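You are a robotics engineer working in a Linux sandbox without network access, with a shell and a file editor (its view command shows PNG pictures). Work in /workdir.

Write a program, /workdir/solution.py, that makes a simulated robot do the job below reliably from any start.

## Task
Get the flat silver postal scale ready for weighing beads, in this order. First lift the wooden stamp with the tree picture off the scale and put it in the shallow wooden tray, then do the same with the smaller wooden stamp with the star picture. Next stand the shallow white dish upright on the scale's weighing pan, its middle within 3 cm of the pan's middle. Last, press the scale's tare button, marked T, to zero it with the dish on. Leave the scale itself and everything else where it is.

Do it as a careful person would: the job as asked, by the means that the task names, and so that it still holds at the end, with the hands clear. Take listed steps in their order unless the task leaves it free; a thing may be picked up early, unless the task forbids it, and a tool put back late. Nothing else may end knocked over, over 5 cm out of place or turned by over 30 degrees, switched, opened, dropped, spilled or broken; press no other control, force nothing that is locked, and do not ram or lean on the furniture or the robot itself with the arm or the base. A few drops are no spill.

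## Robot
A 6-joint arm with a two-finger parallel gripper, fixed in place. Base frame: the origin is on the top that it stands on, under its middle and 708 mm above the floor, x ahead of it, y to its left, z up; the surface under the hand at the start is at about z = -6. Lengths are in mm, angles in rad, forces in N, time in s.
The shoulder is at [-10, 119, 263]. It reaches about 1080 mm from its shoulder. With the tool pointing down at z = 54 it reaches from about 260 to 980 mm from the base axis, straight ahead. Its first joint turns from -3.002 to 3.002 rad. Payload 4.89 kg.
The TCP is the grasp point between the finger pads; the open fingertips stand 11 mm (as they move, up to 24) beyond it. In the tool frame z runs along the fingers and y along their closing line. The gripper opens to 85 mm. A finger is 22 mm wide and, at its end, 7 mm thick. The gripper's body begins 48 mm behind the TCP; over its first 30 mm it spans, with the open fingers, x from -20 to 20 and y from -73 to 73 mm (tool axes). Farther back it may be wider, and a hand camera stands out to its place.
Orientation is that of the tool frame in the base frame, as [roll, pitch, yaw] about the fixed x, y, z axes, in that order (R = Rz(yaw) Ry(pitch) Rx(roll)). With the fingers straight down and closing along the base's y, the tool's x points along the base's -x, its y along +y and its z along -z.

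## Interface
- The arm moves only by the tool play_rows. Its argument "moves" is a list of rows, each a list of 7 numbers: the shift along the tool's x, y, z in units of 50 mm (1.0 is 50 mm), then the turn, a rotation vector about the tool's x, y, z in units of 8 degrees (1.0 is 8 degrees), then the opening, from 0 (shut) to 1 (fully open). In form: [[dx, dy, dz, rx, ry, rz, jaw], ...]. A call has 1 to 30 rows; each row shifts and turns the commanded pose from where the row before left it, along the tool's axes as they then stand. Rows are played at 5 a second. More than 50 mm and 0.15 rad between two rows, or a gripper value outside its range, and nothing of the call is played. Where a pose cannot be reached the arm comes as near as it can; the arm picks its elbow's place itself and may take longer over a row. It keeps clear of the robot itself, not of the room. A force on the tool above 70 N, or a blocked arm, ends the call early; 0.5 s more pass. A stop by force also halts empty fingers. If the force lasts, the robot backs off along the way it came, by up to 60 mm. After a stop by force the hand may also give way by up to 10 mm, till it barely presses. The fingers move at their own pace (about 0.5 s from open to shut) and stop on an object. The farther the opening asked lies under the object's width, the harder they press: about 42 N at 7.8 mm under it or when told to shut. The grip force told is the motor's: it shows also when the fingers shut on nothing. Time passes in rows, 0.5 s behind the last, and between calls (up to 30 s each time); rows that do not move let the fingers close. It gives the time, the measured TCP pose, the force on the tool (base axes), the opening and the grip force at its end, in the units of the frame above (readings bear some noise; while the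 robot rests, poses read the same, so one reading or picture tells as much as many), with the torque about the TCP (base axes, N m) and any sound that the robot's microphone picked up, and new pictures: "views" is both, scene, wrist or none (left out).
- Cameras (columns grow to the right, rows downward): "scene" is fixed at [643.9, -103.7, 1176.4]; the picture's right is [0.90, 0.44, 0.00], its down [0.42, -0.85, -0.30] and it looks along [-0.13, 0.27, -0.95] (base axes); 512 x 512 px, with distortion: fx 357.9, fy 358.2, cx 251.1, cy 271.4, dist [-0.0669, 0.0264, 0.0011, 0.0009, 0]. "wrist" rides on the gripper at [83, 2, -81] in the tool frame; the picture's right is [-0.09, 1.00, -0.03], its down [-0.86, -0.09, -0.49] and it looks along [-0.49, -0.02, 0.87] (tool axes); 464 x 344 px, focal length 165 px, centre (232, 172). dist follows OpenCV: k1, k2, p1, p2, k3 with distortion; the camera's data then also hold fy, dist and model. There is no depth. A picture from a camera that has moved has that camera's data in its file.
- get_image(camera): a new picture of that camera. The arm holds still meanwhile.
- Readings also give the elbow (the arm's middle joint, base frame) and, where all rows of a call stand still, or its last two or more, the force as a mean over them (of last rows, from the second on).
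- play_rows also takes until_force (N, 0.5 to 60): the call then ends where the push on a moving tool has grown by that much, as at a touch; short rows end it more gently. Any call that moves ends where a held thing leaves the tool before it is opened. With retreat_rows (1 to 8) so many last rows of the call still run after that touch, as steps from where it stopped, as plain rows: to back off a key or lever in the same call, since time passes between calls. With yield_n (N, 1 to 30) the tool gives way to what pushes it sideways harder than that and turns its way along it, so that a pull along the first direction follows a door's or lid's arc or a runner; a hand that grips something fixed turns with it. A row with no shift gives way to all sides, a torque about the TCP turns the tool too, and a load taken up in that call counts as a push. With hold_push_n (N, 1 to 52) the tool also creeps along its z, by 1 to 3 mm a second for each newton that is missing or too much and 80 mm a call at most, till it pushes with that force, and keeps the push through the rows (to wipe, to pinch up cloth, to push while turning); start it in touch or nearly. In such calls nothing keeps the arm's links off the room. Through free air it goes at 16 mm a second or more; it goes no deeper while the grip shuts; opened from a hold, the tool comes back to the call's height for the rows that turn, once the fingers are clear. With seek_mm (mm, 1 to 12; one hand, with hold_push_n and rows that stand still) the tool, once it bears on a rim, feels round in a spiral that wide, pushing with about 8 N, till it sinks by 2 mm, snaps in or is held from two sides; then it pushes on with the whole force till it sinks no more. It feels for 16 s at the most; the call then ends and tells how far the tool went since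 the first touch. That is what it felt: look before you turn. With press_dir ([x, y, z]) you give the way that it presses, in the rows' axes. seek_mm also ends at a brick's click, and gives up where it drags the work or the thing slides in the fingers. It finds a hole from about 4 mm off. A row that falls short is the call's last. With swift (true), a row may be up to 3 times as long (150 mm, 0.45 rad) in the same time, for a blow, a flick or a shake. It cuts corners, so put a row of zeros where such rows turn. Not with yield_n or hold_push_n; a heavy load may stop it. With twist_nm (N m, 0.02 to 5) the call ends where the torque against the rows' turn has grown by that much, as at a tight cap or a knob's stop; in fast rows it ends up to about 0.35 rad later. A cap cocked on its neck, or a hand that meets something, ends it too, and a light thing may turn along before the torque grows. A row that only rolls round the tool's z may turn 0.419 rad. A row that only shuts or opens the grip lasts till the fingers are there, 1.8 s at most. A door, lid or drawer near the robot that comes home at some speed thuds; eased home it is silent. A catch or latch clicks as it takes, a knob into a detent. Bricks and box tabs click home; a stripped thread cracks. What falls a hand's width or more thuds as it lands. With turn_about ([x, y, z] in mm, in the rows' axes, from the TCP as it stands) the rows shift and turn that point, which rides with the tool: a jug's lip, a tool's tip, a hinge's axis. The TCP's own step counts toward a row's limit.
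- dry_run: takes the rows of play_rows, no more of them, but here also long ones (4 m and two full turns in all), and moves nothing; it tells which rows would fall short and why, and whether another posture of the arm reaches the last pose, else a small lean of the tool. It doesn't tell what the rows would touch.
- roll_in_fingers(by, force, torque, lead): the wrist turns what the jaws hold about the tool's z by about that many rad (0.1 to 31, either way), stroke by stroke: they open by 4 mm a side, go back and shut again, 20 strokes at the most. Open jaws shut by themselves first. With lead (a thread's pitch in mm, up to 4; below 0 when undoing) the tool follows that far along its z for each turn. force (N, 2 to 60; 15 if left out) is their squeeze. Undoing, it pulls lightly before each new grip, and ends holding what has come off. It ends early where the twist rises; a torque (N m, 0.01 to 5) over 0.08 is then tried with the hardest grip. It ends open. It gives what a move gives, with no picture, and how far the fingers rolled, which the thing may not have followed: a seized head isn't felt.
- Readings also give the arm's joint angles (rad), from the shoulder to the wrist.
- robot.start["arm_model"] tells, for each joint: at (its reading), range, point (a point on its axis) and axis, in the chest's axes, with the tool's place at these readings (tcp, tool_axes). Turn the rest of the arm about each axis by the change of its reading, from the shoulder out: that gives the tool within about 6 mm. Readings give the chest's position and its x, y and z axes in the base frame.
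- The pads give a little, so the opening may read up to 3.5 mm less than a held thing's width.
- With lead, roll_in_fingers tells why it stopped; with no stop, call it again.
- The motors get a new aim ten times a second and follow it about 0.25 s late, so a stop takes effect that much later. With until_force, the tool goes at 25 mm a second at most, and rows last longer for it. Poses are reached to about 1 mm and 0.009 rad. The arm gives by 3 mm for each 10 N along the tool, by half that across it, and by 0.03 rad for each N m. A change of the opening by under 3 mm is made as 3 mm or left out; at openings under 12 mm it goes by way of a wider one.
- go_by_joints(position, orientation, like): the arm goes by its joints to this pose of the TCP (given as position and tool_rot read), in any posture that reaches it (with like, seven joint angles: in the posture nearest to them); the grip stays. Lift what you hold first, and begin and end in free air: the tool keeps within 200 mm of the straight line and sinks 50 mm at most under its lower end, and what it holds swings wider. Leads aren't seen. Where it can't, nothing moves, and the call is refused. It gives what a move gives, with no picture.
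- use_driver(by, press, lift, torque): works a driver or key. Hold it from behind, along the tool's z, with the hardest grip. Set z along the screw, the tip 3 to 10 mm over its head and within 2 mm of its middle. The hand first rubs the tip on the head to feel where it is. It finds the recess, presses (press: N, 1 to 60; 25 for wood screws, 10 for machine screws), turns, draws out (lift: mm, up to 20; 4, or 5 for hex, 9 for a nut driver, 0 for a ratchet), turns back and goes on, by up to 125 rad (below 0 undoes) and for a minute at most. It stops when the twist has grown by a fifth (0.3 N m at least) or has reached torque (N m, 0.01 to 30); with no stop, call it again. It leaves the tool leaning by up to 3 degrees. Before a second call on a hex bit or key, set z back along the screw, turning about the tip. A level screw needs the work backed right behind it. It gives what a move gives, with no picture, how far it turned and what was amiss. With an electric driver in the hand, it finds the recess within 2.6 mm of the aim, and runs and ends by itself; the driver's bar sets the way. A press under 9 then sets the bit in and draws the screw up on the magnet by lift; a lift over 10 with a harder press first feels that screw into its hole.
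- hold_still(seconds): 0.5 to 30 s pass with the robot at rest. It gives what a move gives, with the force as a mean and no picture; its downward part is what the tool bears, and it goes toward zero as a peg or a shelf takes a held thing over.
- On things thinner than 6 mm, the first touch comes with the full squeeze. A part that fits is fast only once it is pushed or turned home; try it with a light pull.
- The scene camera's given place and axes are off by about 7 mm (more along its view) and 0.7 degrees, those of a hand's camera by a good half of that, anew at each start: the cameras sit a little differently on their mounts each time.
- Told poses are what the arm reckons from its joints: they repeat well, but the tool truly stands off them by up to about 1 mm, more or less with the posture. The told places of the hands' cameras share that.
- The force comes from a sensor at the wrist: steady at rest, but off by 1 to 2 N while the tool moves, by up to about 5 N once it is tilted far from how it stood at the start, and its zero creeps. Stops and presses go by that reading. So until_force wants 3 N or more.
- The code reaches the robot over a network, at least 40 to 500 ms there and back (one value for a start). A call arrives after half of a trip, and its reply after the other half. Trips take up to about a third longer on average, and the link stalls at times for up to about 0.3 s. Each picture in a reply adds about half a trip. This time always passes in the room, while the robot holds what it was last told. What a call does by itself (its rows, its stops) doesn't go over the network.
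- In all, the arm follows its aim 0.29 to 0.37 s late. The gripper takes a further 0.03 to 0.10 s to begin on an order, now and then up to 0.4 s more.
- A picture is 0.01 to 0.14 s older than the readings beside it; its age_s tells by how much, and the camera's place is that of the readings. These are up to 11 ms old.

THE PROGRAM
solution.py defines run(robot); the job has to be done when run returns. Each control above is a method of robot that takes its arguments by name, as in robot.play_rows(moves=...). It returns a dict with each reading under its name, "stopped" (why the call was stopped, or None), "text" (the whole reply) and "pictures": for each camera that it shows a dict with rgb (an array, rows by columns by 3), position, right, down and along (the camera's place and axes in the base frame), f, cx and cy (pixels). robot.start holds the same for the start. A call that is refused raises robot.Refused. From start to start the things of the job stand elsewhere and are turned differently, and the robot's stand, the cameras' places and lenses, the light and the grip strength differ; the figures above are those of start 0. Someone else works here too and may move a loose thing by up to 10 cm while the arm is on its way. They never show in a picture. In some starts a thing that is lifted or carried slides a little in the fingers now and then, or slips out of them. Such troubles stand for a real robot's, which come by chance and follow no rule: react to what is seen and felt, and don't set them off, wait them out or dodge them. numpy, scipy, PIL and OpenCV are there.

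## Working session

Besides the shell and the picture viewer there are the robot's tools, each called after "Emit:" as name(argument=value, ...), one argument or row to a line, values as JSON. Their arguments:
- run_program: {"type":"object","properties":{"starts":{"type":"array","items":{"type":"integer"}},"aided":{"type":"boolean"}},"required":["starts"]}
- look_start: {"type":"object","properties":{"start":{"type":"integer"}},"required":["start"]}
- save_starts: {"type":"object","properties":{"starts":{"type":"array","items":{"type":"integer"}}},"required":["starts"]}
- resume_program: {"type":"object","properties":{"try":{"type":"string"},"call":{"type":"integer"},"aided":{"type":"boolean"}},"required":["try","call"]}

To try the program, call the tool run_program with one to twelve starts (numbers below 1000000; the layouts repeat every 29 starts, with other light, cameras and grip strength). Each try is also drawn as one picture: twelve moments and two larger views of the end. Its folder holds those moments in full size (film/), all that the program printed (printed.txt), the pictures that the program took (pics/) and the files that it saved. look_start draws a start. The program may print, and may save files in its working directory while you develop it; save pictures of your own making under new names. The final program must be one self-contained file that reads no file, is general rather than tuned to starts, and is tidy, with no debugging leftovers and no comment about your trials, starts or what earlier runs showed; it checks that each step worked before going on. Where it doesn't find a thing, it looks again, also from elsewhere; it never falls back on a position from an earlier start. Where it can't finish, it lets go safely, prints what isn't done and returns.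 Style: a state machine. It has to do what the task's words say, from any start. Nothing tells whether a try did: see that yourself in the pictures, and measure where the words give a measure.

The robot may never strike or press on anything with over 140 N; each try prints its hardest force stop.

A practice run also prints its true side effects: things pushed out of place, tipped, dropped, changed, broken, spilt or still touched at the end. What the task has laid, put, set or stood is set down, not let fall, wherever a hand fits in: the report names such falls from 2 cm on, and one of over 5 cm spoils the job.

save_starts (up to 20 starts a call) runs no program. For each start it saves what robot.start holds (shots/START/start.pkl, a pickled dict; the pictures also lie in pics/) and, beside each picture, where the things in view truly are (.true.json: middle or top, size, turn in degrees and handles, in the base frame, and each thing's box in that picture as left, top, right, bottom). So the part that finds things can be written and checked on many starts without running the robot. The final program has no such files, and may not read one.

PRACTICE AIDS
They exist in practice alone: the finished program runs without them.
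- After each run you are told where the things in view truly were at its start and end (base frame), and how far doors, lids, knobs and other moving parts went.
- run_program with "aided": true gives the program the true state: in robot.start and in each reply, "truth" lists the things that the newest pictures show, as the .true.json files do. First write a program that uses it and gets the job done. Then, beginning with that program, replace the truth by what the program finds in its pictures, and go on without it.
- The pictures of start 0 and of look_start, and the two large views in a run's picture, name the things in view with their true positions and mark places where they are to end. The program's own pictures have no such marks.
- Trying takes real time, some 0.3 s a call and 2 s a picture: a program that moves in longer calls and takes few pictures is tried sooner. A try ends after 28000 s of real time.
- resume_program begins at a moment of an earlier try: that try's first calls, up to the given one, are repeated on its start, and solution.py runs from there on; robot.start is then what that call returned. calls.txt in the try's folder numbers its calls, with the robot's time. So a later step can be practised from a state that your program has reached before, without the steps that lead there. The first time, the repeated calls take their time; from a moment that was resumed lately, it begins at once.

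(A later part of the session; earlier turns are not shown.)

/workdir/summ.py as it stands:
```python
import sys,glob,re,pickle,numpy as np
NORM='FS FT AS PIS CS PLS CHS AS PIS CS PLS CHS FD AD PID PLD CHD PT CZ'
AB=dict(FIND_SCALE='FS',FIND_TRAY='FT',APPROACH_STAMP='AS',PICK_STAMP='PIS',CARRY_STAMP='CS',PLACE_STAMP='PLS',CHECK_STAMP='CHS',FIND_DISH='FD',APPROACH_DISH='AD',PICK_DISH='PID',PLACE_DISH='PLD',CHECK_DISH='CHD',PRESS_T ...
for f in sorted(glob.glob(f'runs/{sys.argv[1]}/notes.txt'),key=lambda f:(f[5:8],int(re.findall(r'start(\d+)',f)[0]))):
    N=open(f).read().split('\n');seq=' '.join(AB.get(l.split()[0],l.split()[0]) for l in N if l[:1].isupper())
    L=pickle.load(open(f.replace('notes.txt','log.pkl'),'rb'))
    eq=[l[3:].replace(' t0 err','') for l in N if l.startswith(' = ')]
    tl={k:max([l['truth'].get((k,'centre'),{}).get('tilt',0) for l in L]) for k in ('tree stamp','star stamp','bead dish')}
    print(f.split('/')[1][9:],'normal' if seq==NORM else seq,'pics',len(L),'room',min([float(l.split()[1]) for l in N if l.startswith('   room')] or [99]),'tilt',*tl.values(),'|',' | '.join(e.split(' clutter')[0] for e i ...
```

View /workdir/v/a.png

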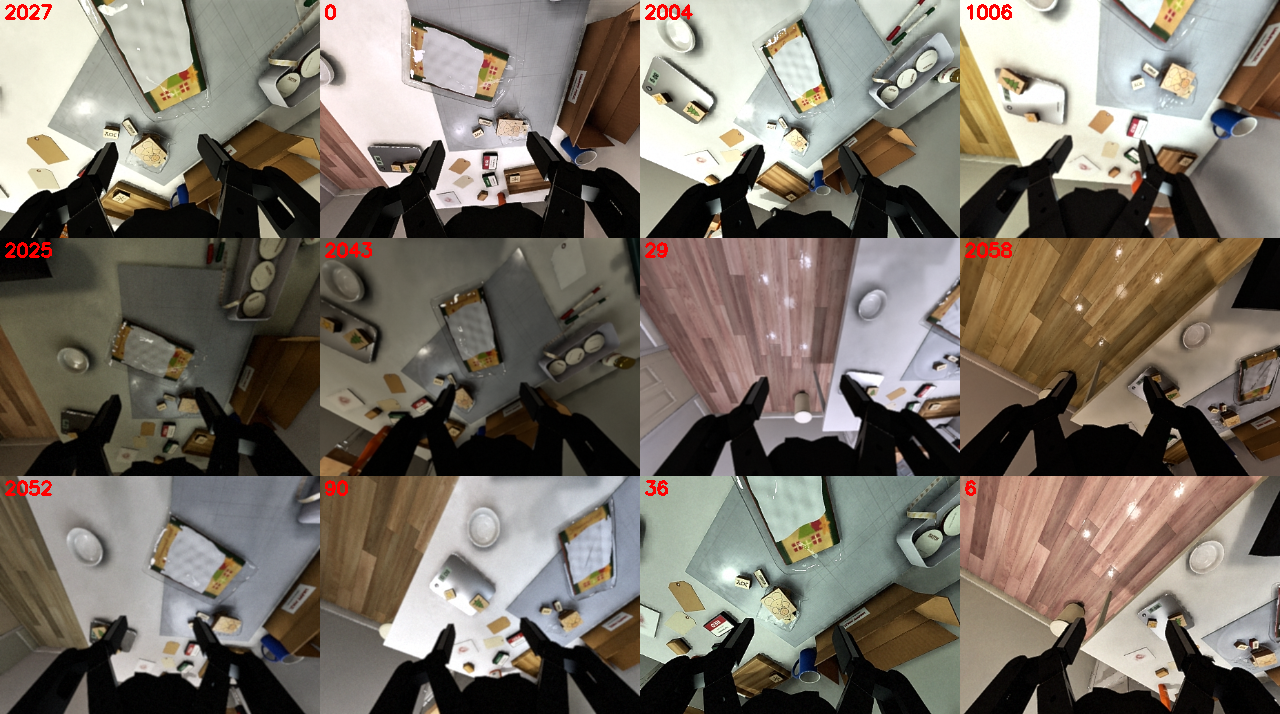

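Emit:
run_program(
  starts=[1006,2004,2027,2025,2043,2058,2052,90,50],
  aided=true,
)

```text
start 1006: the program ran to its end; ended at 226 s after 117 calls; force stops 0; side effects: none; picture: runs/035_start1006/film.png
truly, at the start (base frame, mm): tree stamp middle [430.0, -13.0, 21.0], turned 143.0 degrees; wooden stamp tray top [836.0, 625.0, -2.0], turned -9.0 degrees; star stamp middle [552.0, 8.0, 21.0], turned 94.0 degrees; bead dish middle [207.0, 117.0, 7.0], turned 5.0 degrees; postal scale pan top [494.0, 34.0, 10.0], turned -12.0 degrees; postal scale tare button middle [525.0, -75.0, 11.0], slid to -0.0 (shut 0.0, open 2.0); joy stamp middle [401.0, 382.0, 9.0], turned -66.0 degrees; humbug stamp middle [360.0, 414.0, 7.0], turned -116.0 degrees; brown chipboard tag middle [568.0, 260.0, -7.0], turned -34.0 degrees; red ink pad lid middle [579.0, 410.0, 6.0], turned -10.0 degrees; gingerbread stamp middle [378.0, 495.0, 33.0], turned -104.0 degrees; red ink pad middle [579.0, 410.0, 0.0], turned -10.0 degrees; holly stamp middle [367.0, 487.0, 10.0], turned -64.0 degrees; small cellophane bag middle [406.0, 517.0, 8.0]; bauble stamp middle [408.0, 546.0, 10.0], turned -12.0 degrees; large cellophane bag middle [184.0, 356.0, 11.0]
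truly, at the end (base frame, mm): tree stamp middle [898.0, 630.0, 9.0], turned 136.0 degrees; wooden stamp tray top [836.0, 625.0, -2.0], turned -9.0 degrees; star stamp middle [775.0, 607.0, 9.0], turned 139.0 degrees; bead dish middle [494.0, 32.0, 25.0], turned 34.0 degrees; postal scale pan top [494.0, 34.0, 10.0], turned -12.0 degrees; postal scale tare button middle [525.0, -75.0, 11.0], slid to -0.0 (shut 0.0, open 2.0); postal scale middle [491.0, 17.0, 1.0], turned -12.0 degrees; brown chipboard tag middle [568.0, 260.0, -7.0], turned -34.0 degrees; ink mixing tile middle [856.0, 171.0, -4.0], turned 39.0 degrees; cream chipboard tag middle [727.0, 304.0, -7.0], turned -13.0 degrees
truly, parts that move: postal scale tare button slides from 0 (shut) to 2 (open) mm: -0 at the start, -0 to 1.1 on the way, -0 at the end; small spray bottle trigger turns from 0 (shut) to 20 (open) degrees: -0 at the start, -0 to -0 on the way, -0 at the end; video light switch turns from -12 (shut) to 12 (open) degrees: 12 at the start, 12 to 12 on the way, 12 at the end
The stamps are in the tray, the dish is on the pan and the scale reads zero.

start 2004: the program ran to its end; ended at 170 s after 103 calls; force stops 0; side effects: none; picture: runs/035_start2004/film.png
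truly, at the start (base frame, mm): tree stamp middle [536.0, -258.0, 22.0], turned -49.0 degrees; wooden stamp tray top [977.0, 56.0, 0.0], turned -134.0 degrees; star stamp middle [490.0, -359.0, 22.0], turned -76.0 degrees; bead dish middle [301.0, -227.0, 9.0], turned -24.0 degrees; postal scale pan top [490.0, -299.0, 11.0], turned -45.0 degrees; postal scale tare button middle [457.0, -403.0, 12.0], slid to -0.0 (shut 0.0, open 2.0); large cellophane bag middle [417.0, 117.0, 12.0]; white wrapping paper middle [390.0, 121.0, 13.0]; paper gift bag middle [401.0, 129.0, 6.0]; glass craft board middle [511.0, 194.0, -3.0], turned -40.0 degrees; gingerbread stamp middle [647.0, 117.0, 33.0], turned -140.0 degrees; humbug stamp middle [588.0, 64.0, 8.0], turned -152.0 degrees; holly stamp middle [635.0, 117.0, 11.0], turned -100.0 degrees; joy stamp middle [602.0, 16.0, 11.0], turned -102.0 degrees; mailing box front flap middle [677.0, 335.0, 88.0], turned to 116.0 degrees (shut 0.0, open 116.0); small cellophane bag middle [682.0, 119.0, 9.0]
truly, at the end (base frame, mm): tree stamp middle [986.0, 61.0, 11.0], turned -77.0 degrees; wooden stamp tray top [977.0, 56.0, 0.0], turned -134.0 degrees; star stamp middle [926.0, 20.0, 11.0], turned -80.0 degrees; bead dish middle [489.0, -300.0, 25.0], turned 9.0 degrees; postal scale pan top [490.0, -299.0, 11.0], turned -45.0 degrees; postal scale tare button middle [457.0, -403.0, 12.0], slid to -0.0 (shut 0.0, open 2.0); postal scale middle [478.0, -311.0, 2.0], turned -45.0 degrees; brown chipboard tag middle [675.0, -173.0, -5.0], turned -59.0 degrees; ink mixing tile middle [813.0, -364.0, -3.0], turned -73.0 degrees; cream chipboard tag middle [783.0, -199.0, -5.0], turned -78.0 degrees; red ink pad lid middle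 [760.0, -88.0, 8.0], turned -55.0 degrees; red ink pad middle [760.0, -88.0, 1.0], turned -55.0 degrees; joy stamp middle [602.0, 16.0, 11.0], turned -102.0 degrees
truly, parts that move: postal scale tare button slides from 0 (shut) to 2 (open) mm: -0 at the start, -0 to 1.1 on the way, -0 at the end; mailing box front flap turns from 0 (shut) to 116 (open) degrees: 116 at the start, 116 to 116 on the way, 116 at the end; mailing box right flap turns from 0 (shut) to 106 (open) degrees: 106 at the start, 106 to 106 on the way, 106 at the end; video light switch turns from -12 (shut) to 12 (open) degrees: 12 at the start, 12 to 12 on the way, 12 at the end
The stamps are in the tray, the dish is on the pan and the scale reads zero.

start 2027: the program ran to its end; ended at 188 s after 108 calls; force stops 0; side effects: none; picture: runs/035_start2027/film.png
truly, at the start (base frame, mm): tree stamp middle [557.0, -432.0, 29.0], turned -99.0 degrees; wooden stamp tray top [1111.0, -102.0, 4.0], turned 47.0 degrees; star stamp middle [422.0, -442.0, 29.0], turned -78.0 degrees; bead dish middle [300.0, -245.0, 15.0], turned -144.0 degrees; postal scale pan top [510.0, -472.0, 17.0], turned -60.0 degrees; postal scale tare button middle [444.0, -576.0, 18.0], slid to -0.0 (shut 0.0, open 2.0); large cellophane bag middle [487.0, 28.0, 19.0]; glass craft board middle [601.0, 103.0, 1.0], turned -46.0 degrees; humbug stamp middle [673.0, -51.0, 14.0], turned -158.0 degrees; white wrapping paper middle [458.0, 36.0, 20.0]; paper gift bag middle [470.0, 43.0, 12.0]; gingerbread stamp middle [744.0, 2.0, 42.0], turned -145.0 degrees; holly stamp middle [730.0, 3.0, 17.0], turned -106.0 degrees; joy stamp middle [682.0, -107.0, 17.0], turned -108.0 degrees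; small cellophane bag middle [783.0, 0.0, 15.0]; bauble stamp middle [806.0, 21.0, 17.0], turned -54.0 degrees
truly, at the end (base frame, mm): tree stamp middle [1105.0, -75.0, 17.0], turned -85.0 degrees; wooden stamp tray top [1111.0, -102.0, 4.0], turned 47.0 degrees; star stamp middle [1092.0, -163.0, 17.0], turned -90.0 degrees; bead dish middle [508.0, -473.0, 33.0], turned -129.0 degrees; postal scale pan top [510.0, -472.0, 17.0], turned -60.0 degrees; postal scale tare button middle [444.0, -576.0, 18.0], slid to -0.0 (shut 0.0, open 2.0); postal scale middle [494.0, -481.0, 8.0], turned -60.0 degrees; brown chipboard tag middle [742.0, -335.0, -1.0], turned 10.0 degrees; cream chipboard tag middle [877.0, -415.0, -1.0], turned -8.0 degrees; ink mixing tile middle [886.0, -652.0, 2.0], turned -101.0 degrees
truly, parts that move: postal scale tare button slides from 0 (shut) to 2 (open) mm: -0 at the start, -0 to 1.4 on the way, -0 at the end; mailing box front flap turns from 0 (shut) to 116 (open) degrees: 116 at the start, 116 to 116 on the way, 116 at the end; mailing box right flap turns from 0 (shut) to 106 (open) degrees: 106 at the start, 106 to 106 on the way, 106 at the end; video light switch turns from -12 (shut) to 12 (open) degrees: 12 at the start, 12 to 12 on the way, 12 at the end
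The stamps are in the tray, the dish is on the pan and the scale reads zero.

start 2025: the program ran to its end; ended at 176 s after 113 calls; force stops 0; side effects: none; picture: runs/035_start2025/film.png
truly, at the start (base frame, mm): tree stamp middle [734.0, 30.0, 22.0], turned 49.0 degrees; wooden stamp tray top [934.0, 584.0, 0.0], turned 65.0 degrees; star stamp middle [708.0, -77.0, 22.0], turned 84.0 degrees; bead dish middle [360.0, 55.0, 9.0], turned 105.0 degrees; postal scale pan top [698.0, -15.0, 11.0], turned -24.0 degrees; postal scale tare button middle [707.0, -126.0, 12.0], slid to -0.0 (shut 0.0, open 2.0); white wrapping paper middle [359.0, 303.0, 14.0]; large cellophane bag middle [385.0, 314.0, 13.0]; paper gift bag middle [364.0, 315.0, 7.0]; glass craft board middle [421.0, 432.0, -3.0], turned -6.0 degrees; humbug stamp middle [560.0, 365.0, 9.0], turned -118.0 degrees; heart ribbon middle [190.0, 552.0, 13.0]; gingerbread stamp middle [580.0, 443.0, 34.0], turned -106.0 degrees; holly stamp middle [569.0, 436.0, 11.0], turned -66.0 degrees; joy stamp middle [598.0, 332.0, 11.0], turned -68.0 degrees; red marker cap middle [108.0, 493.0, 1.0], turned -88.0 degrees
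truly, at the end (base frame, mm): tree stamp middle [920.0, 584.0, 11.0], turned 44.0 degrees; wooden stamp tray top [934.0, 584.0, 0.0], turned 65.0 degrees; star stamp middle [927.0, 489.0, 11.0], turned 141.0 degrees; bead dish middle [697.0, -17.0, 26.0], turned 135.0 degrees; postal scale pan top [698.0, -15.0, 11.0], turned -24.0 degrees; postal scale tare button middle [707.0, -126.0, 12.0], slid to -0.0 (shut 0.0, open 2.0); postal scale middle [692.0, -31.0, 3.0], turned -24.0 degrees; ink mixing tile middle [976.0, 103.0, -3.0], turned -26.0 degrees; cream chipboard tag middle [868.0, 195.0, -5.0], turned -3.0 degrees; brown chipboard tag middle [768.0, 250.0, -5.0], turned -13.0 degrees; red ink pad lid middle [773.0, 352.0, 8.0], turned -12.0 degrees
truly, parts that move: postal scale tare button slides from 0 (shut) to 2 (open) mm: -0 at the start, -0 to 1.9 on the way, -0 at the end; mailing box right flap turns from 0 (shut) to 106 (open) degrees: 106 at the start, 106 to 106 on the way, 106 at the end
The stamps are in the tray, the dish is on the pan and the scale reads zero.

start 2043: the program ran to its end; ended at 189 s after 103 calls; force stops 0; side effects: none; picture: runs/035_start2043/film.png
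truly, at the start (base frame, mm): tree stamp middle [476.0, -428.0, 29.0], turned -158.0 degrees; wooden stamp tray top [1087.0, -246.0, 4.0], turned -33.0 degrees; star stamp middle [422.0, -501.0, 29.0], turned -127.0 degrees; bead dish middle [301.0, -396.0, 14.0], turned 135.0 degrees; postal scale pan top [463.0, -491.0, 16.0], turned -34.0 degrees; postal scale tare button middle [450.0, -614.0, 17.0], slid to -0.0 (shut 0.0, open 2.0); white wrapping paper middle [466.0, -2.0, 19.0]; large cellophane bag middle [494.0, -13.0, 18.0]; paper gift bag middle [479.0, 4.0, 11.0]; glass craft board middle [615.0, 51.0, 0.0], turned -51.0 degrees; humbug stamp middle [672.0, -110.0, 14.0], turned -163.0 degrees; gingerbread stamp middle [748.0, -64.0, 41.0], turned -151.0 degrees; holly stamp middle [735.0, -61.0, 16.0], turned -111.0 degrees; joy stamp middle [676.0, -166.0, 16.0], turned -113.0 degrees; mailing box front flap middle [830.0, 170.0, 103.0], turned to 116.0 degrees (shut 0.0, open 116.0); heart ribbon middle [527.0, 326.0, 18.0]
truly, at the end (base frame, mm): tree stamp middle [1077.0, -231.0, 16.0], turned 175.0 degrees; wooden stamp tray top [1087.0, -246.0, 4.0], turned -33.0 degrees; star stamp middle [1005.0, -231.0, 16.0], turned -99.0 degrees; bead dish middle [465.0, -488.0, 33.0], turned 151.0 degrees; postal scale pan top [463.0, -491.0, 16.0], turned -34.0 degrees; postal scale tare button middle [450.0, -614.0, 17.0], slid to -0.0 (shut 0.0, open 2.0); postal scale middle [453.0, -507.0, 7.0], turned -34.0 degrees; brown chipboard tag middle [703.0, -405.0, -2.0], turned 3.0 degrees; ink mixing tile middle [802.0, -708.0, 1.0], turned -71.0 degrees; cream chipboard tag middle [843.0, -488.0, -2.0], turned -78.0 degrees; felt wiping block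 middle [887.0, -582.0, 11.0], turned -59.0 degrees; red ink pad lid middle [830.0, -287.0, 13.0], turned -57.0 degrees; red ink pad middle [830.0, -287.0, 6.0], turned -57.0 degrees; green ink pad lid middle [924.0, -447.0, 13.0], turned -91.0 degrees; joy stamp middle [676.0, -166.0, 16.0], turned -113.0 degrees; green ink pad middle [924.0, -447.0, 6.0], turned -91.0 degrees
truly, parts that move: postal scale tare button slides from 0 (shut) to 2 (open) mm: -0 at the start, -0 to 1.5 on the way, -0 at the end; mailing box front flap turns from 0 (shut) to 116 (open) degrees: 116 at the start, 116 to 116 on the way, 116 at the end; mailing box right flap turns from 0 (shut) to 106 (open) degrees: 106 at the start, 106 to 106 on the way, 106 at the end
The stamps are in the tray, the dish is on the pan and the scale reads zero.

start 2058: the program ran to its end; ended at 178 s after 113 calls; force stops 0; side effects: none; picture: runs/035_start2058/film.png
truly, at the start (base frame, mm): tree stamp middle [500.0, -260.0, 24.0], turned 40.0 degrees; wooden stamp tray top [1067.0, -23.0, 2.0], turned -24.0 degrees; star stamp middle [414.0, -351.0, 24.0], turned -67.0 degrees; bead dish middle [238.0, -241.0, 11.0], turned 30.0 degrees; postal scale pan top [495.0, -325.0, 13.0], turned -36.0 degrees; postal scale middle [485.0, -339.0, 5.0], turned -36.0 degrees
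truly, at the end (base frame, mm): tree stamp middle [1092.0, -48.0, 13.0], turned 7.0 degrees; wooden stamp tray top [1067.0, -23.0, 2.0], turned -24.0 degrees; star stamp middle [1023.0, -25.0, 13.0], turned -83.0 degrees; bead dish middle [494.0, -326.0, 28.0], turned 46.0 degrees; postal scale pan top [495.0, -325.0, 13.0], turned -36.0 degrees; postal scale tare button middle [479.0, -433.0, 14.0], slid to -0.0 (shut 0.0, open 2.0); postal scale middle [485.0, -339.0, 5.0], turned -36.0 degrees; brown chipboard tag middle [692.0, -200.0, -3.0], turned 14.0 degrees; ink mixing tile middle [819.0, -450.0, 0.0], turned -60.0 degrees; cream chipboard tag middle [789.0, -271.0, -3.0], turned -65.0 degrees
truly, parts that move: postal scale tare button slides from 0 (shut) to 2 (open) mm: -0 at the start, -0 to 1.9 on the way, -0 at the end; mailing box right flap turns from 0 (shut) to 106 (open) degrees: 106 at the start, 106 to 106 on the way, 106 at the end; video light switch turns from -12 (shut) to 12 (open) degrees: 12 at the start, 12 to 12 on the way, 12 at the end
The stamps are in the tray, the dish is on the pan and the scale reads zero.

start 2052: the program ran to its end; ended at 182 s after 120 calls; force stops 0; side effects: none; picture: runs/035_start2052/film.png
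truly, at the start (base frame, mm): tree stamp middle [806.0, -286.0, 28.0], turned 100.0 degrees; wooden stamp tray top [1104.0, 404.0, 2.0], turned -9.0 degrees; star stamp middle [946.0, -243.0, 28.0], turned -152.0 degrees; bead dish middle [441.0, -244.0, 13.0], turned 119.0 degrees; postal scale pan top [884.0, -245.0, 15.0], turned -22.0 degrees; postal scale tare button middle [898.0, -371.0, 17.0], slid to -0.0 (shut 0.0, open 2.0); white wrapping paper middle [487.0, 110.0, 19.0]; large cellophane bag middle [515.0, 124.0, 17.0]; paper gift bag middle [491.0, 124.0, 10.0]; humbug stamp middle [711.0, 191.0, 13.0], turned -116.0 degrees; joy stamp middle [757.0, 156.0, 15.0], turned -66.0 degrees; glass craft board middle [550.0, 261.0, -1.0], turned -4.0 degrees; gingerbread stamp middle [730.0, 281.0, 41.0], turned -103.0 degrees; holly stamp middle [718.0, 273.0, 16.0], turned -64.0 degrees
truly, at the end (base frame, mm): tree stamp middle [1056.0, 391.0, 15.0], turned 117.0 degrees; wooden stamp tray top [1104.0, 404.0, 2.0], turned -9.0 degrees; star stamp middle [991.0, 370.0, 15.0], turned -154.0 degrees; bead dish middle [885.0, -245.0, 32.0], turned 179.0 degrees; postal scale pan top [884.0, -245.0, 15.0], turned -22.0 degrees; postal scale tare button middle [898.0, -371.0, 17.0], slid to -0.0 (shut 0.0, open 2.0); postal scale middle [877.0, -263.0, 6.0], turned -22.0 degrees; brown chipboard tag middle [971.0, 67.0, -3.0], turned -14.0 degrees; ink mixing tile middle [1175.0, -111.0, 0.0], turned -21.0 degrees; cream chipboard tag middle [1123.0, 56.0, -3.0], turned 17.0 degrees; joy stamp middle [757.0, 156.0, 15.0], turned -66.0 degrees; red ink pad lid middle [955.0, 188.0, 12.0], turned -10.0 degrees
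truly, parts that move: postal scale tare button slides from 0 (shut) to 2 (open) mm: -0 at the start, -0 to 2.2 on the way, -0 at the end; mailing box front flap turns from 0 (shut) to 116 (open) degrees: 116 at the start, 116 to 116 on the way, 116 at the end; mailing box right flap turns from 0 (shut) to 106 (open) degrees: 106 at the start, 106 to 106 on the way, 106 at the end
The stamps are in the tray, the dish is on the pan and the scale reads zero.

start 90: the program ran to its end; ended at 189 s after 106 calls; force stops 0; side effects: none; picture: runs/035_start90/film.png
truly, at the start (base frame, mm): tree stamp middle [536.0, -258.0, 22.0], turned -49.0 degrees; wooden stamp tray top [977.0, 56.0, 0.0], turned -134.0 degrees; star stamp middle [490.0, -359.0, 22.0], turned -76.0 degrees; bead dish middle [301.0, -227.0, 9.0], turned -24.0 degrees; postal scale pan top [490.0, -299.0, 11.0], turned -45.0 degrees; postal scale tare button middle [457.0, -403.0, 12.0], slid to -0.0 (shut 0.0, open 2.0); postal scale middle [478.0, -311.0, 2.0], turned -45.0 degrees; brown chipboard tag middle [675.0, -173.0, -5.0], turned -59.0 degrees; joy stamp middle [602.0, 16.0, 11.0], turned -102.0 degrees; humbug stamp middle [588.0, 64.0, 8.0], turned -152.0 degrees; cream chipboard tag middle [783.0, -199.0, -5.0], turned -78.0 degrees; red ink pad lid middle [760.0, -88.0, 8.0], turned -55.0 degrees; red ink pad middle [760.0, -88.0, 1.0], turned -55.0 degrees; large cellophane bag middle [417.0, 117.0, 12.0]; white wrapping paper middle [390.0, 122.0, 13.0]
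truly, at the end (base frame, mm): tree stamp middle [922.0, 18.0, 11.0], turned -81.0 degrees; wooden stamp tray top [977.0, 56.0, 0.0], turned -134.0 degrees; star stamp middle [1000.0, 84.0, 11.0], turned -76.0 degrees; bead dish middle [490.0, -301.0, 25.0], turned -6.0 degrees; postal scale pan top [490.0, -299.0, 11.0], turned -45.0 degrees; postal scale tare button middle [457.0, -403.0, 12.0], slid to -0.0 (shut 0.0, open 2.0); postal scale middle [478.0, -311.0, 2.0], turned -45.0 degrees; brown chipboard tag middle [675.0, -173.0, -5.0], turned -59.0 degrees; ink mixing tile middle [813.0, -364.0, -3.0], turned -73.0 degrees; cream chipboard tag middle [783.0, -199.0, -5.0], turned -78.0 degrees; red ink pad lid middle [760.0, -88.0, 8.0], turned -55.0 degrees; red ink pad middle [760.0, -88.0, 1.0], turned -55.0 degrees; joy stamp middle [602.0, 16.0, 11.0], turned -102.0 degrees
truly, parts that move: postal scale tare button slides from 0 (shut) to 2 (open) mm: -0 at the start, -0 to 1.3 on the way, -0 at the end; mailing box right flap turns from 0 (shut) to 106 (open) degrees: 106 at the start, 106 to 106 on the way, 106 at the end; mailing box front flap turns from 0 (shut) to 116 (open) degrees: 116 at the start, 116 to 116 on the way, 116 at the end; video light switch turns from -12 (shut) to 12 (open) degrees: 12 at the start, 12 to 12 on the way, 12 at the end
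The stamps are in the tray, the dish is on the pan and the scale reads zero.

start 50: the program ran to its end; ended at 183 s after 108 calls; force stops 0; side effects: none; picture: runs/035_start50/film.png
truly, at the start (base frame, mm): tree stamp middle [476.0, -406.0, 20.0], turned 98.0 degrees; wooden stamp tray top [1066.0, -136.0, -3.0], turned 140.0 degrees; star stamp middle [559.0, -473.0, 20.0], turned -129.0 degrees; bead dish middle [154.0, -195.0, 6.0], turned 96.0 degrees; postal scale pan top [529.0, -426.0, 9.0], turned -60.0 degrees; postal scale tare button middle [468.0, -523.0, 10.0], slid to -0.0 (shut 0.0, open 2.0); postal scale middle [514.0, -435.0, 0.0], turned -60.0 degrees; white wrapping paper middle [435.0, 39.0, 11.0]; large cellophane bag middle [463.0, 32.0, 10.0]; paper gift bag middle [446.0, 46.0, 4.0]; joy stamp middle [650.0, -85.0, 8.0], turned -105.0 degrees
truly, at the end (base frame, mm): tree stamp middle [1063.0, -154.0, 8.0], turned 91.0 degrees; wooden stamp tray top [1066.0, -136.0, -3.0], turned 140.0 degrees; star stamp middle [1029.0, -65.0, 8.0], turned -85.0 degrees; bead dish middle [532.0, -429.0, 24.0], turned 147.0 degrees; postal scale pan top [529.0, -426.0, 9.0], turned -60.0 degrees; postal scale tare button middle [468.0, -523.0, 10.0], slid to -0.0 (shut 0.0, open 2.0); postal scale middle [514.0, -435.0, 0.0], turned -60.0 degrees; brown chipboard tag middle [726.0, -271.0, -8.0], turned -52.0 degrees; cream chipboard tag middle [807.0, -355.0, -8.0], turned -31.0 degrees; ink mixing tile middle [836.0, -505.0, -6.0], turned 2.0 degrees; red ink pad lid middle [797.0, -188.0, 5.0], turned -45.0 degrees; red ink pad middle [797.0, -188.0, -1.0], turned -45.0 degrees; joy stamp middle [650.0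, -85.0, 8.0], turned -105.0 degrees; felt wiping block middle [953.0, -395.0, 4.0], turned -32.0 degrees; green ink pad lid middle [916.0, -277.0, 5.0], turned -34.0 degrees; green ink pad middle [916.0, -277.0, -1.0], turned -34.0 degrees
truly, parts that move: postal scale tare button slides from 0 (shut) to 2 (open) mm: -0 at the start, -0 to 1 on the way, -0 at the end; video light switch turns from -12 (shut) to 12 (open) degrees: 12 at the start, 12 to 12 on the way, 12 at the end; mailing box right flap turns from 0 (shut) to 106 (open) degrees: 106 at the start, 106 to 106 on the way, 106 at the end
The stamps are in the tray, the dish is on the pan and the scale reads zero.
```

```bash
cd /workdir && python summ.py '032*' | cut -c1-200; cat > mins.py <<'E'
import glob,re,collections,sys,numpy as np
D=collections.defaultdict(list)
for f in sorted(glob.glob(f'runs/{sys.argv[1]}/notes.txt')):
    st=None;s=re.findall(r'start(\d+)',f)[0]
    for l in open(f):
        if l[:1].isupper() and not l.startswith('INJ'): st=l.split()[0]
        if 'heard=click' in l: print(s,l.split('stopped=')[1].strip(),end=' ; ')
        m=re.match(r'\s+(=|#\d+) (\w+)\s+m([\d.]+) \S+ err (\S+) (\S+) (\S+)',l)
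        if m and np.hypot(float(m[4]),float(m[5]))<8 and float(m[3])>0: D[m[2],st,m[1]=='='].append((float(m[3]),s))
print()
for k in sorted(D): print(k,sorted(D[k])[:3])
E
python mins.py '032*'
```

```text
(no output)
```

```bash
cd /workdir && ls && cat build.sh && python summ.py '035*' 2>&1 | tail -40; python mins.py '035*' 2>&1 | tail -30
```

```text
__pycache__
build.sh
common.py
dev.py
ed.py
mins.py
pics
runs
shots
solution.py
src
start0
summ.py
t_a.py
t_cal.py
t_col.py
t_disp.py
t_dry.py
t_ext.py
t_fit.py
t_flat.py
t_ink.py
t_plan.py
t_shape.py
t_spot.py
v
#!/bin/sh
cd /workdir/src; cat p0_head.py p1_geom.py p2_arm.py p3a_view.py p3b_figure.py p3c_things.py p4_plan.py p5_job.py "$@" > ../solution.py; python -m py_compile ../solution.py; wc -l ../solution.py
50 FS FT AS AS PIS CS PLS CHS AS PIS CS PLS CHS FD AD PID PLD CHD PT CZ pics 31 room 20.0 tilt 0 0 7 | scale m0.81 0.4 0.2 0.1 y-0.1 k0.995 | tray m0.95 -2.5 1.1 0.7 y0.4 k0.991
90 FS FT AS PIS CS PLS CHS AS AS PIS CS PLS CHS FD AD PID PLD CHD PT CZ pics 31 room 20.0 tilt 1 2 2 | scale m0.75 0.7 -0.3 -1.4 y-0.4 k1.001 | tray m0.99 -0.0 -0.2 -1.2 y-0.2 k0.996
1006 FS FT AS PIS FIND_STAMP AS PIS CS PLS CHS AS PIS CS PLS CHS FD AD PID PLD CHD PT CZ pics 34 room 20.0 tilt 2 5 5 | scale m0.69 0.2 0.6 -0.6 y-0.2 k1.004 | tray m0.96 -1.1 0.3 0.2 y-0.2 k1.000
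2004 normal pics 30 room 20.0 tilt 0 0 3 | scale m0.84 -0.1 0.5 -0.1 y-0.4 k0.998 | tray m1.00 -1.7 -1.0 -0.1 y-0.3 k0.993
2025 FS FT AS PIS CS PLS CHS AS PIS CS PLS CHS FD AD FD AD PID PLD CHD PT CZ pics 33 room 20.0 tilt 1 3 6 | scale m0.76 0.2 -0.2 0.2 y0.2 k0.989 | tray m0.94 -2.5 -0.5 0.0 y0.1 k0.992
2027 normal pics 31 room 20.0 tilt 1 5 2 | scale m0.81 -0.2 -0.1 0.2 y-0.4 k0.994 | tray m0.97 -0.5 -1.9 0.4 y-0.4 k0.992
2043 normal pics 30 room 20.0 tilt 1 0 7 | scale m0.84 1.6 -0.4 -0.1 y-0.2 k0.999 | tray m0.97 1.0 0.3 -0.3 y0.3 k1.003
2052 FS FT AS PIS CS PLS CHS AS PIS CS PLS CHS FD AD PID FD AD PID PLD CHD PT CZ pics 33 room 8.9 tilt 0 1 4 | scale m0.78 -0.7 1.1 -0.4 y0.6 k0.995 | tray m0.95 -2.1 -0.9 -0.1 y0.5 k0.990
2058 FS FT AS PIS CS PLS CHS AS PIS CS PLS CHS FD AD FD AD PID PLD CHD PT CZ pics 33 room 20.0 tilt 0 0 6 | scale m0.86 0.2 0.1 0.6 y-0.3 k0.994 | tray m0.99 0.3 -0.5 0.3 y0.5 k0.999
1006 None z=36.4 F=[0. 0. 2.] w=0.0 ; 2004 None z=37.0 F=[-2.  2.  8.] w=0.0 ; 2025 None z=36.1 F=[-1.  1.  5.] w=0.0 ; 2027 None z=42.9 F=[-1.  3. 11.] w=0.0 ; 2043 None z=43.4 F=[-1.  0.  3.] w=0.0 ; 2052 None z=40.1 F=[-1.  0.  4.] w=0.0 ; 2058 None z=38.8 F=[-1.  2.  6.] w=0.0 ; 50 None z=35.1 F=[-3.  5. 15.] w=0.0 ; 90 None z=36.8 F=[-1.  3. 11.] w=0.0 ; 
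('dish', 'APPROACH_DISH', False) [(0.75, '2025'), (0.76, '2043'), (0.84, '1006')]
('dish', 'CHECK_DISH', False) [(0.85, '2052'), (0.9, '50'), (0.91, '2025')]
('dish', 'CHECK_DISH', True) [(0.89, '2052'), (0.9, '1006'), (0.91, '2043')]
('dish', 'CHECK_ZERO', False) [(0.85, '2052'), (0.89, '1006'), (0.92, '2043')]
('dish', 'FIND_DISH', False) [(0.14, '2058'), (0.36, '2025'), (0.57, '2052')]
('scale', 'CHECK_DISH', False) [(0.47, '2025'), (0.75, '90'), (0.78, '1006')]
('scale', 'CHECK_ZERO', False) [(0.76, '90'), (0.78, '2025'), (0.81, '2043')]
('scale', 'FIND_SCALE', False) [(0.71, '2004'), (0.72, '2025'), (0.81, '2052')]
('scale', 'FIND_SCALE', True) [(0.69, '1006'), (0.75, '90'), (0.76, '2025')]
('scale', 'PLACE_DISH', False) [(0.3, '90'), (0.39, '50')]
('star', 'APPROACH_STAMP', False) [(0.79, '2052'), (0.79, '50'), (0.82, '1006')]
('star', 'CHECK_STAMP', False) [(0.88, '2027'), (0.9, '2052'), (0.91, '1006')]
('star', 'FIND_SCALE', False) [(0.8, '1006'), (0.82, '90'), (0.83, '2052')]
('star', 'PLACE_STAMP', False) [(0.79, '90'), (0.79, '90'), (0.8, '1006')]
('tray', 'CARRY_STAMP', False) [(0.94, '2025'), (0.94, '2043'), (0.95, '2043')]
('tray', 'FIND_TRAY', False) [(0.96, '1006'), (0.97, '1006'), (0.98, '2025')]
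('tray', 'FIND_TRAY', True) [(0.94, '2025'), (0.95, '2052'), (0.95, '50')]
('tree', 'APPROACH_STAMP', False) [(0.85, '50'), (0.86, '1006'), (0.86, '90')]
('tree', 'CHECK_STAMP', False) [(0.86, '1006'), (0.87, '50'), (0.87, '90')]
('tree', 'FIND_SCALE', False) [(0.71, '90'), (0.8, '50'), (0.82, '1006')]
('tree', 'FIND_STAMP', False) [(0.8, '1006'), (0.8, '1006'), (0.83, '1006')]
('tree', 'FIND_STAMP', True) [(0.81, '1006')]
('tree', 'PLACE_STAMP', False) [(0.65, '1006'), (0.68, '1006'), (0.68, '1006')]
```

```bash
cd /workdir && cat src/p0_head.py src/p1_geom.py src/p2_arm.py
```

```text
"""Get a postal scale ready for weighing beads.

A state machine moves the tree stamp and then the star stamp from the scale into the
wooden tray, stands the white dish on the pan and presses the tare button.
Lengths are in mm, angles in rad and forces in N, all in the robot's base frame.
"""
from collections import Counter
from dataclasses import dataclass, replace
from enum import Enum, auto
from itertools import product

import cv2
import numpy as np
from numpy import pi, radians
from scipy import ndimage
from scipy.optimize import least_squares
from scipy.spatial.transform import Rotation

# --------------------------------------------------------------------------- geometry

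UP = np.array([0.0, 0.0, 1.0])


def level(angle):
    """The level unit vector(s) in a compass direction."""
    return np.stack([np.cos(angle), np.sin(angle), np.zeros(np.shape(angle))], -1)


def bearing(v):
    return np.arctan2(v[..., 1], v[..., 0])


def span(v):
    """The length of a vector as seen from above."""
    return np.hypot(v[..., 0], v[..., 1])


def at_height(p, z):
    return np.array([p[0], p[1], z], float)


def wrap(angle, period=2 * pi):
    return (angle + period / 2) % period - period / 2


def unit(v):
    return v / np.maximum(np.linalg.norm(v, axis=-1, keepdims=True), 1e-9)


def dot(a, b):
    return np.sum(a * b, -1)


def hand_axes(heading, lean, roll=0.0):
    """Tool axes: camera side towards heading, fingers leant that way, rolled about x."""
    x = level(heading) * np.cos(lean) + UP * np.sin(lean)
    z = level(heading) * np.sin(lean) - UP * np.cos(lean)
    return np.stack([x, np.cross(z, x), z], -1) @ Rotation.from_euler("x", roll).as_matrix()


@dataclass(frozen=True, eq=False)
class Pose:
    """A pose of the TCP."""
    p: np.ndarray
    heading: float
    lean: float = 0.0
    roll: float = 0.0

    @property
    def axes(self):
        return hand_axes(self.heading, self.lean, self.roll)

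    def shifted(self, by):
        return replace(self, p=self.p + by)

    def backed(self, by):
        """Drawn back along the fingers."""
        return self.shifted(-by * self.axes[:, 2])

    def raised_to(self, z):
        return replace(self, p=at_height(self.p, z))

    @staticmethod
    def bringing(tool_point, place, heading, lean=0.0, roll=0.0):
        """The pose that brings a point of the tool to a place."""
        return Pose(place - hand_axes(heading, lean, roll) @ tool_point, heading, lean, roll)

    @staticmethod
    def of(p, axes):
        return Pose(np.array(p, float), bearing(axes[:, 0]), np.arcsin(axes[2, 0]),
                    np.arctan2(-axes[2, 1], -axes[2, 2]))


@dataclass(frozen=True, eq=False)
class Box:
    """An upright box: the middle of its top, the direction of its length, and its size."""
    top: np.ndarray
    yaw: float
    length: float
    width: float
    height: float
    rounding: float = 0.0  # added all round

    @staticmethod
    def column(top, radius):
        """A round obstacle that reaches up to top."""
        return Box(top, 0.0, 0.0, 0.0, 0.0, radius)

    @property
    def foot(self):
        return self.top - UP * self.height

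    def quarter_turned(self, n):
        """The same box, described from another of its sides."""
        length, width = (self.width, self.length) if n % 2 else (self.length, self.width)
        return replace(self, yaw=self.yaw + n * pi / 2, length=length, width=width)

    def facing(self, heading):
        return self.quarter_turned(round((heading - self.yaw) / (pi / 2)))

    def outline(self, count):
        """So many points along each side of the top, counter-clockwise."""
        a, b = level(self.yaw) * self.length / 2, level(self.yaw + pi / 2) * self.width / 2
        t = np.linspace(-1, 1, count, endpoint=False)[:, None]
        return self.top + np.vstack([a + t * b, b - t * a, -a - t * b, -b + t * a])

    def beside(self, points):
        """How far points lie outside the box as seen from above; negative inside."""
        d = points - self.top
        c, s = np.cos(self.yaw), np.sin(self.yaw)
        a = np.abs(d[..., 0] * c + d[..., 1] * s) - self.length / 2
        b = np.abs(d[..., 1] * c - d[..., 0] * s) - self.width / 2
        return np.where((a > 0) & (b > 0), np.hypot(a, b), np.maximum(a, b)) - self.rounding

    def over(self, points):
        """Room above the top. Heights are known better than places, so it counts triple."""
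        return 3 * (points[..., 2] - self.top[..., 2])

    def clearance(self, points):
        return np.maximum(self.beside(points), self.over(points)).min(-1)


# --------------------------------------------------------------------------- the robot

FULL_OPENING = 85.0
PAD_HALF_WIDTH = 11.0
MOUNTING_PLATE = Box(np.array([-5.0, -42.0, 102.0]), 0.0, 275.0, 345.0, 45.0)


def tip_reach(opening):
    """How far the fingertips stand beyond the TCP; they swing on 57.5 mm links."""
    return np.sqrt(57.5 ** 2 - (opening / 2 - 5.5) ** 2) - 33.0


def low_tip(opening):
    """The tool point between the fingertip corners that are lowest when the hand leans."""
    return np.array([-PAD_HALF_WIDTH, 0.0, tip_reach(opening)])


def finger_points(opening):
    """Tool points on the outer edges of both fingers and their knuckles."""
    edge = [(11, 7 + back / 6, back) for back in np.linspace(0, 36, 7)]
    edge += [(4, 7, 0), (11, 0, 0), (11, 0, 15), (19.5, 2, 39), (19.5, 12, 39), (13.5, 27, 45)]
    return np.array([(sx * x, sy * (opening / 2 + y), tip_reach(opening) - back)
                     for x, y, back in edge for sx in (-1, 1) for sy in (-1, 1)])


def body_points():
    """Tool points around the gripper's body, the hand camera and the wrist."""
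    ring = level(np.linspace(0, 2 * pi, 12, endpoint=False))
    links = [(x, y, z) for x in (-20, 20) for y in (-70, -35, 0, 35, 70) for z in (-50, -90)]
    camera = [ring * 28 + (83, 0, z) for z in (-70, -110)]
    return np.vstack([links, *camera] + [ring * 50 - UP * back for back in range(110, 300, 35)])


def hand_parts(opening):
    """Convex parts of the hand, as tool points, that stand in the hand camera's view."""
    tip, y = tip_reach(opening), opening / 2
    outlines = [[(11, y, tip), (11, y + 7, tip), (11, y, tip - 38), (13, y + 14, tip - 38)],
                [(13, y + 8, tip - 22), (13, y + 33, tip - 48), (13, y + 4, tip - 50)],
                [(20, y + 1, tip - 40), (20, y + 15, tip - 42), (20, 6, -72), (20, 22, -84)],
                [(14, y + 16, tip - 48), (14, y + 33, tip - 48), (20, 45, -92), (20, 75, -92)],
                [(25, 0, -58), (25, 30, -58), (38, 0, -72), (38, 36, -80), (38, 0, -95),
                 (38, 70, -95)]]
    return [np.vstack([np.multiply(outline, (x, side, 1)) for x in (-1, 1)])
            for outline in outlines for side in (-1, 1)]


class Arm:
    """Plays smooth moves between poses and keeps track of the commanded pose."""

    def __init__(self, robot):
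        self.robot = robot
        model = robot.start["arm_model"]
        point, axis = np.array(model["point"]), np.array(model["axis"])
        wrist = point[6] + axis[6] * dot(point[5] - point[6], axis[6])
        links = np.diff([point[1], point[3], point[4], wrist], axis=0)
        self.upper, self.fore, self.knuckle = np.linalg.norm(np.cross(links, axis[1]), axis=1)
        self.sideways = dot(wrist - point[0], axis[1])
        self.hand = np.linalg.norm(model["tcp"] - wrist)
        self.shoulder = point[0] + robot.start["chest position"]
        self.limits = np.delete(model["range"], 2, axis=0)
        self.reply = robot.start
        self.aim = self.pose
        self.jaw = FULL_OPENING

    @property
    def pose(self):
        axes = Rotation.from_euler("xyz", self.reply["tool_rot"]).as_matrix()
        return Pose.of(self.reply["position"], axes)

    @property
    def opening(self):
        return self.reply["gripper_width"]

    def radius(self, p):
        return span(p - self.shoulder)

    def outward(self, p):
        return level(bearing(p - self.shoulder))

    def straight_heading(self, p, roll=0.0):
        """The heading in line with the arm. The last joint's end stops lie to either side."""
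        offset = (self.sideways + self.hand * np.sin(roll)) / self.radius(p)
        return bearing(p - self.shoulder) - np.arcsin(np.clip(offset, -1, 1))

    def twist(self, pose):
        """The heading as counted from the straight one, 0 to 2 pi."""
        return (pose.heading - self.straight_heading(pose.p, pose.roll)) % (2 * pi)

    def slack(self, p, axes):
        """How much reach is left at these poses; negative where the joints can't get there."""
        x, z = axes[..., 0], axes[..., 2]
        wrist = p - self.hand * z - self.shoulder
        swing = bearing(wrist) - np.arcsin(np.minimum(self.sideways / span(wrist), 1))
        ahead, left = level(swing), level(swing + pi / 2)
        knuckle = unit(np.cross(z, left))
        end = wrist - self.knuckle * knuckle
        out, high = dot(end, ahead), end[..., 2]
        bend = np.arccos(np.clip((out ** 2 + high ** 2 - self.upper ** 2 - self.fore ** 2)
                                 / (2 * self.upper * self.fore), -1, 1))
        stoop = np.arctan2(out, high) - np.arctan2(self.fore * np.sin(bend),
                                                   self.upper + self.fore * np.cos(bend))
        joints = np.stack([swing, stoop, np.maximum(bend, 0.2),
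                           np.arctan2(knuckle[..., 2], dot(knuckle, ahead)) + stoop + bend,
                           np.arccos(dot(z, left)),
                           np.arctan2(dot(x, np.cross(knuckle, z)), -dot(x, knuckle))], -1)
        free = (joints > self.limits[:, 0] + 0.04) & (joints < self.limits[:, 1] - 0.04)
        free = free.all(-1) & (out > 150)
        return np.where(free, self.upper + self.fore - 3 - np.hypot(out, high), -100.0)

    def reaches(self, *poses):
        return all(self.slack(pose.p, pose.axes) >= 0 for pose in poses)

    def between(self, a, b, t):
        """A pose on the way from a to b that avoids the base and the last joint's stops."""
        p = a.p + t * (b.p - a.p)
        p += self.outward(p) * max(0, min(self.radius(a.p), self.radius(b.p)) - self.radius(p))
        roll = a.roll + t * (b.roll - a.roll)
        twist = self.twist(a) + t * (self.twist(b) - self.twist(a))
        return Pose(p, self.straight_heading(p, roll) + twist, a.lean + t * (b.lean - a.lean), roll)

    def rows(self, poses):
        return np.array([[*a.axes.T @ (b.p - a.p) / 50,
                          *Rotation.from_matrix(a.axes.T @ b.axes).as_rotvec() / radians(8),
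                          self.jaw / FULL_OPENING] for a, b in zip([self.aim, *poses], poses)])

    def can_go(self, *goals):
        """Whether the robot gets to these poses in turn without being in its own way."""
        if not self.reaches(*goals):
            return False
        poses = [self.between(a, b, t) for a, b in zip([self.aim, *goals], goals)
                 for t in np.linspace(0.1, 1, 10)]
        return "fall short" not in self.robot.dry_run(moves=self.rows(poses).tolist())["text"]

    def play(self, poses, **options):
        """Play one row for each pose. False if the robot stopped or fell short."""
        for first in range(0, len(poses), 30):
            part = poses[first:first + 30]
            self.reply = self.robot.play_rows(moves=self.rows(part).tolist(), **options)
            self.aim, actual = part[-1], self.pose
            missed = np.linalg.norm(actual.p - self.aim.p)
            if Rotation.from_matrix(actual.axes.T @ self.aim.axes).magnitude() > 0.025:
                self.aim = actual
            elif self.reply["stopped"] or missed > 2.5:
                self.aim = replace(self.aim, p=actual.p)
            if self.reply["stopped"] or missed > 8:
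                return False
        return True

    def move(self, goal, opening=None, step=45.0):
        """Go to a pose, easing in and out, by at most step mm a row."""
        if opening is not None:
            self.jaw = min(opening, FULL_OPENING)
        count = int(np.linalg.norm(goal.p - self.aim.p) / step) + 2
        while True:
            pace = np.minimum(np.minimum(np.arange(count), np.arange(count)[::-1]) + 0.5, 2.5)
            poses = [self.between(self.aim, goal, t) for t in np.cumsum(pace) / pace.sum()]
            shift, turn = np.linalg.norm(self.rows(poses)[:, :6].reshape(-1, 2, 3), axis=2).max(0)
            if shift * 50 <= step and turn <= 1.0:
                return self.play(poses + [goal])
            count += 1

    def touch(self, by, force):
        """Shift slowly until the tool meets something. True if it did."""
        count = int(np.linalg.norm(by) / 2.5) + 1
        poses = [self.aim.shifted(by * (i + 1) / count) for i in range(count)]
        return not self.play(poses, until_force=force)

    def press_down(self, force):
        """Push down in small, slow steps, until something clicks or pushes back with this force."""
        limit = self.reply["contact_force"][2] + force
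        for _ in range(12):
            poses = [self.aim.shifted(-UP * 0.6 * (i + 1)) for i in range(5)]
            self.play(poses)
            if self.reply["stopped"]:
                return
            self.aim = poses[-1]
            if self.reply.get("heard") or self.reply["contact_force"][2] > limit:
                return

    def grip(self, opening):
        self.jaw = min(opening, FULL_OPENING)
        self.play([self.aim] * 2)

    def wait(self, seconds):
        self.reply = self.robot.hold_still(seconds=seconds)
```

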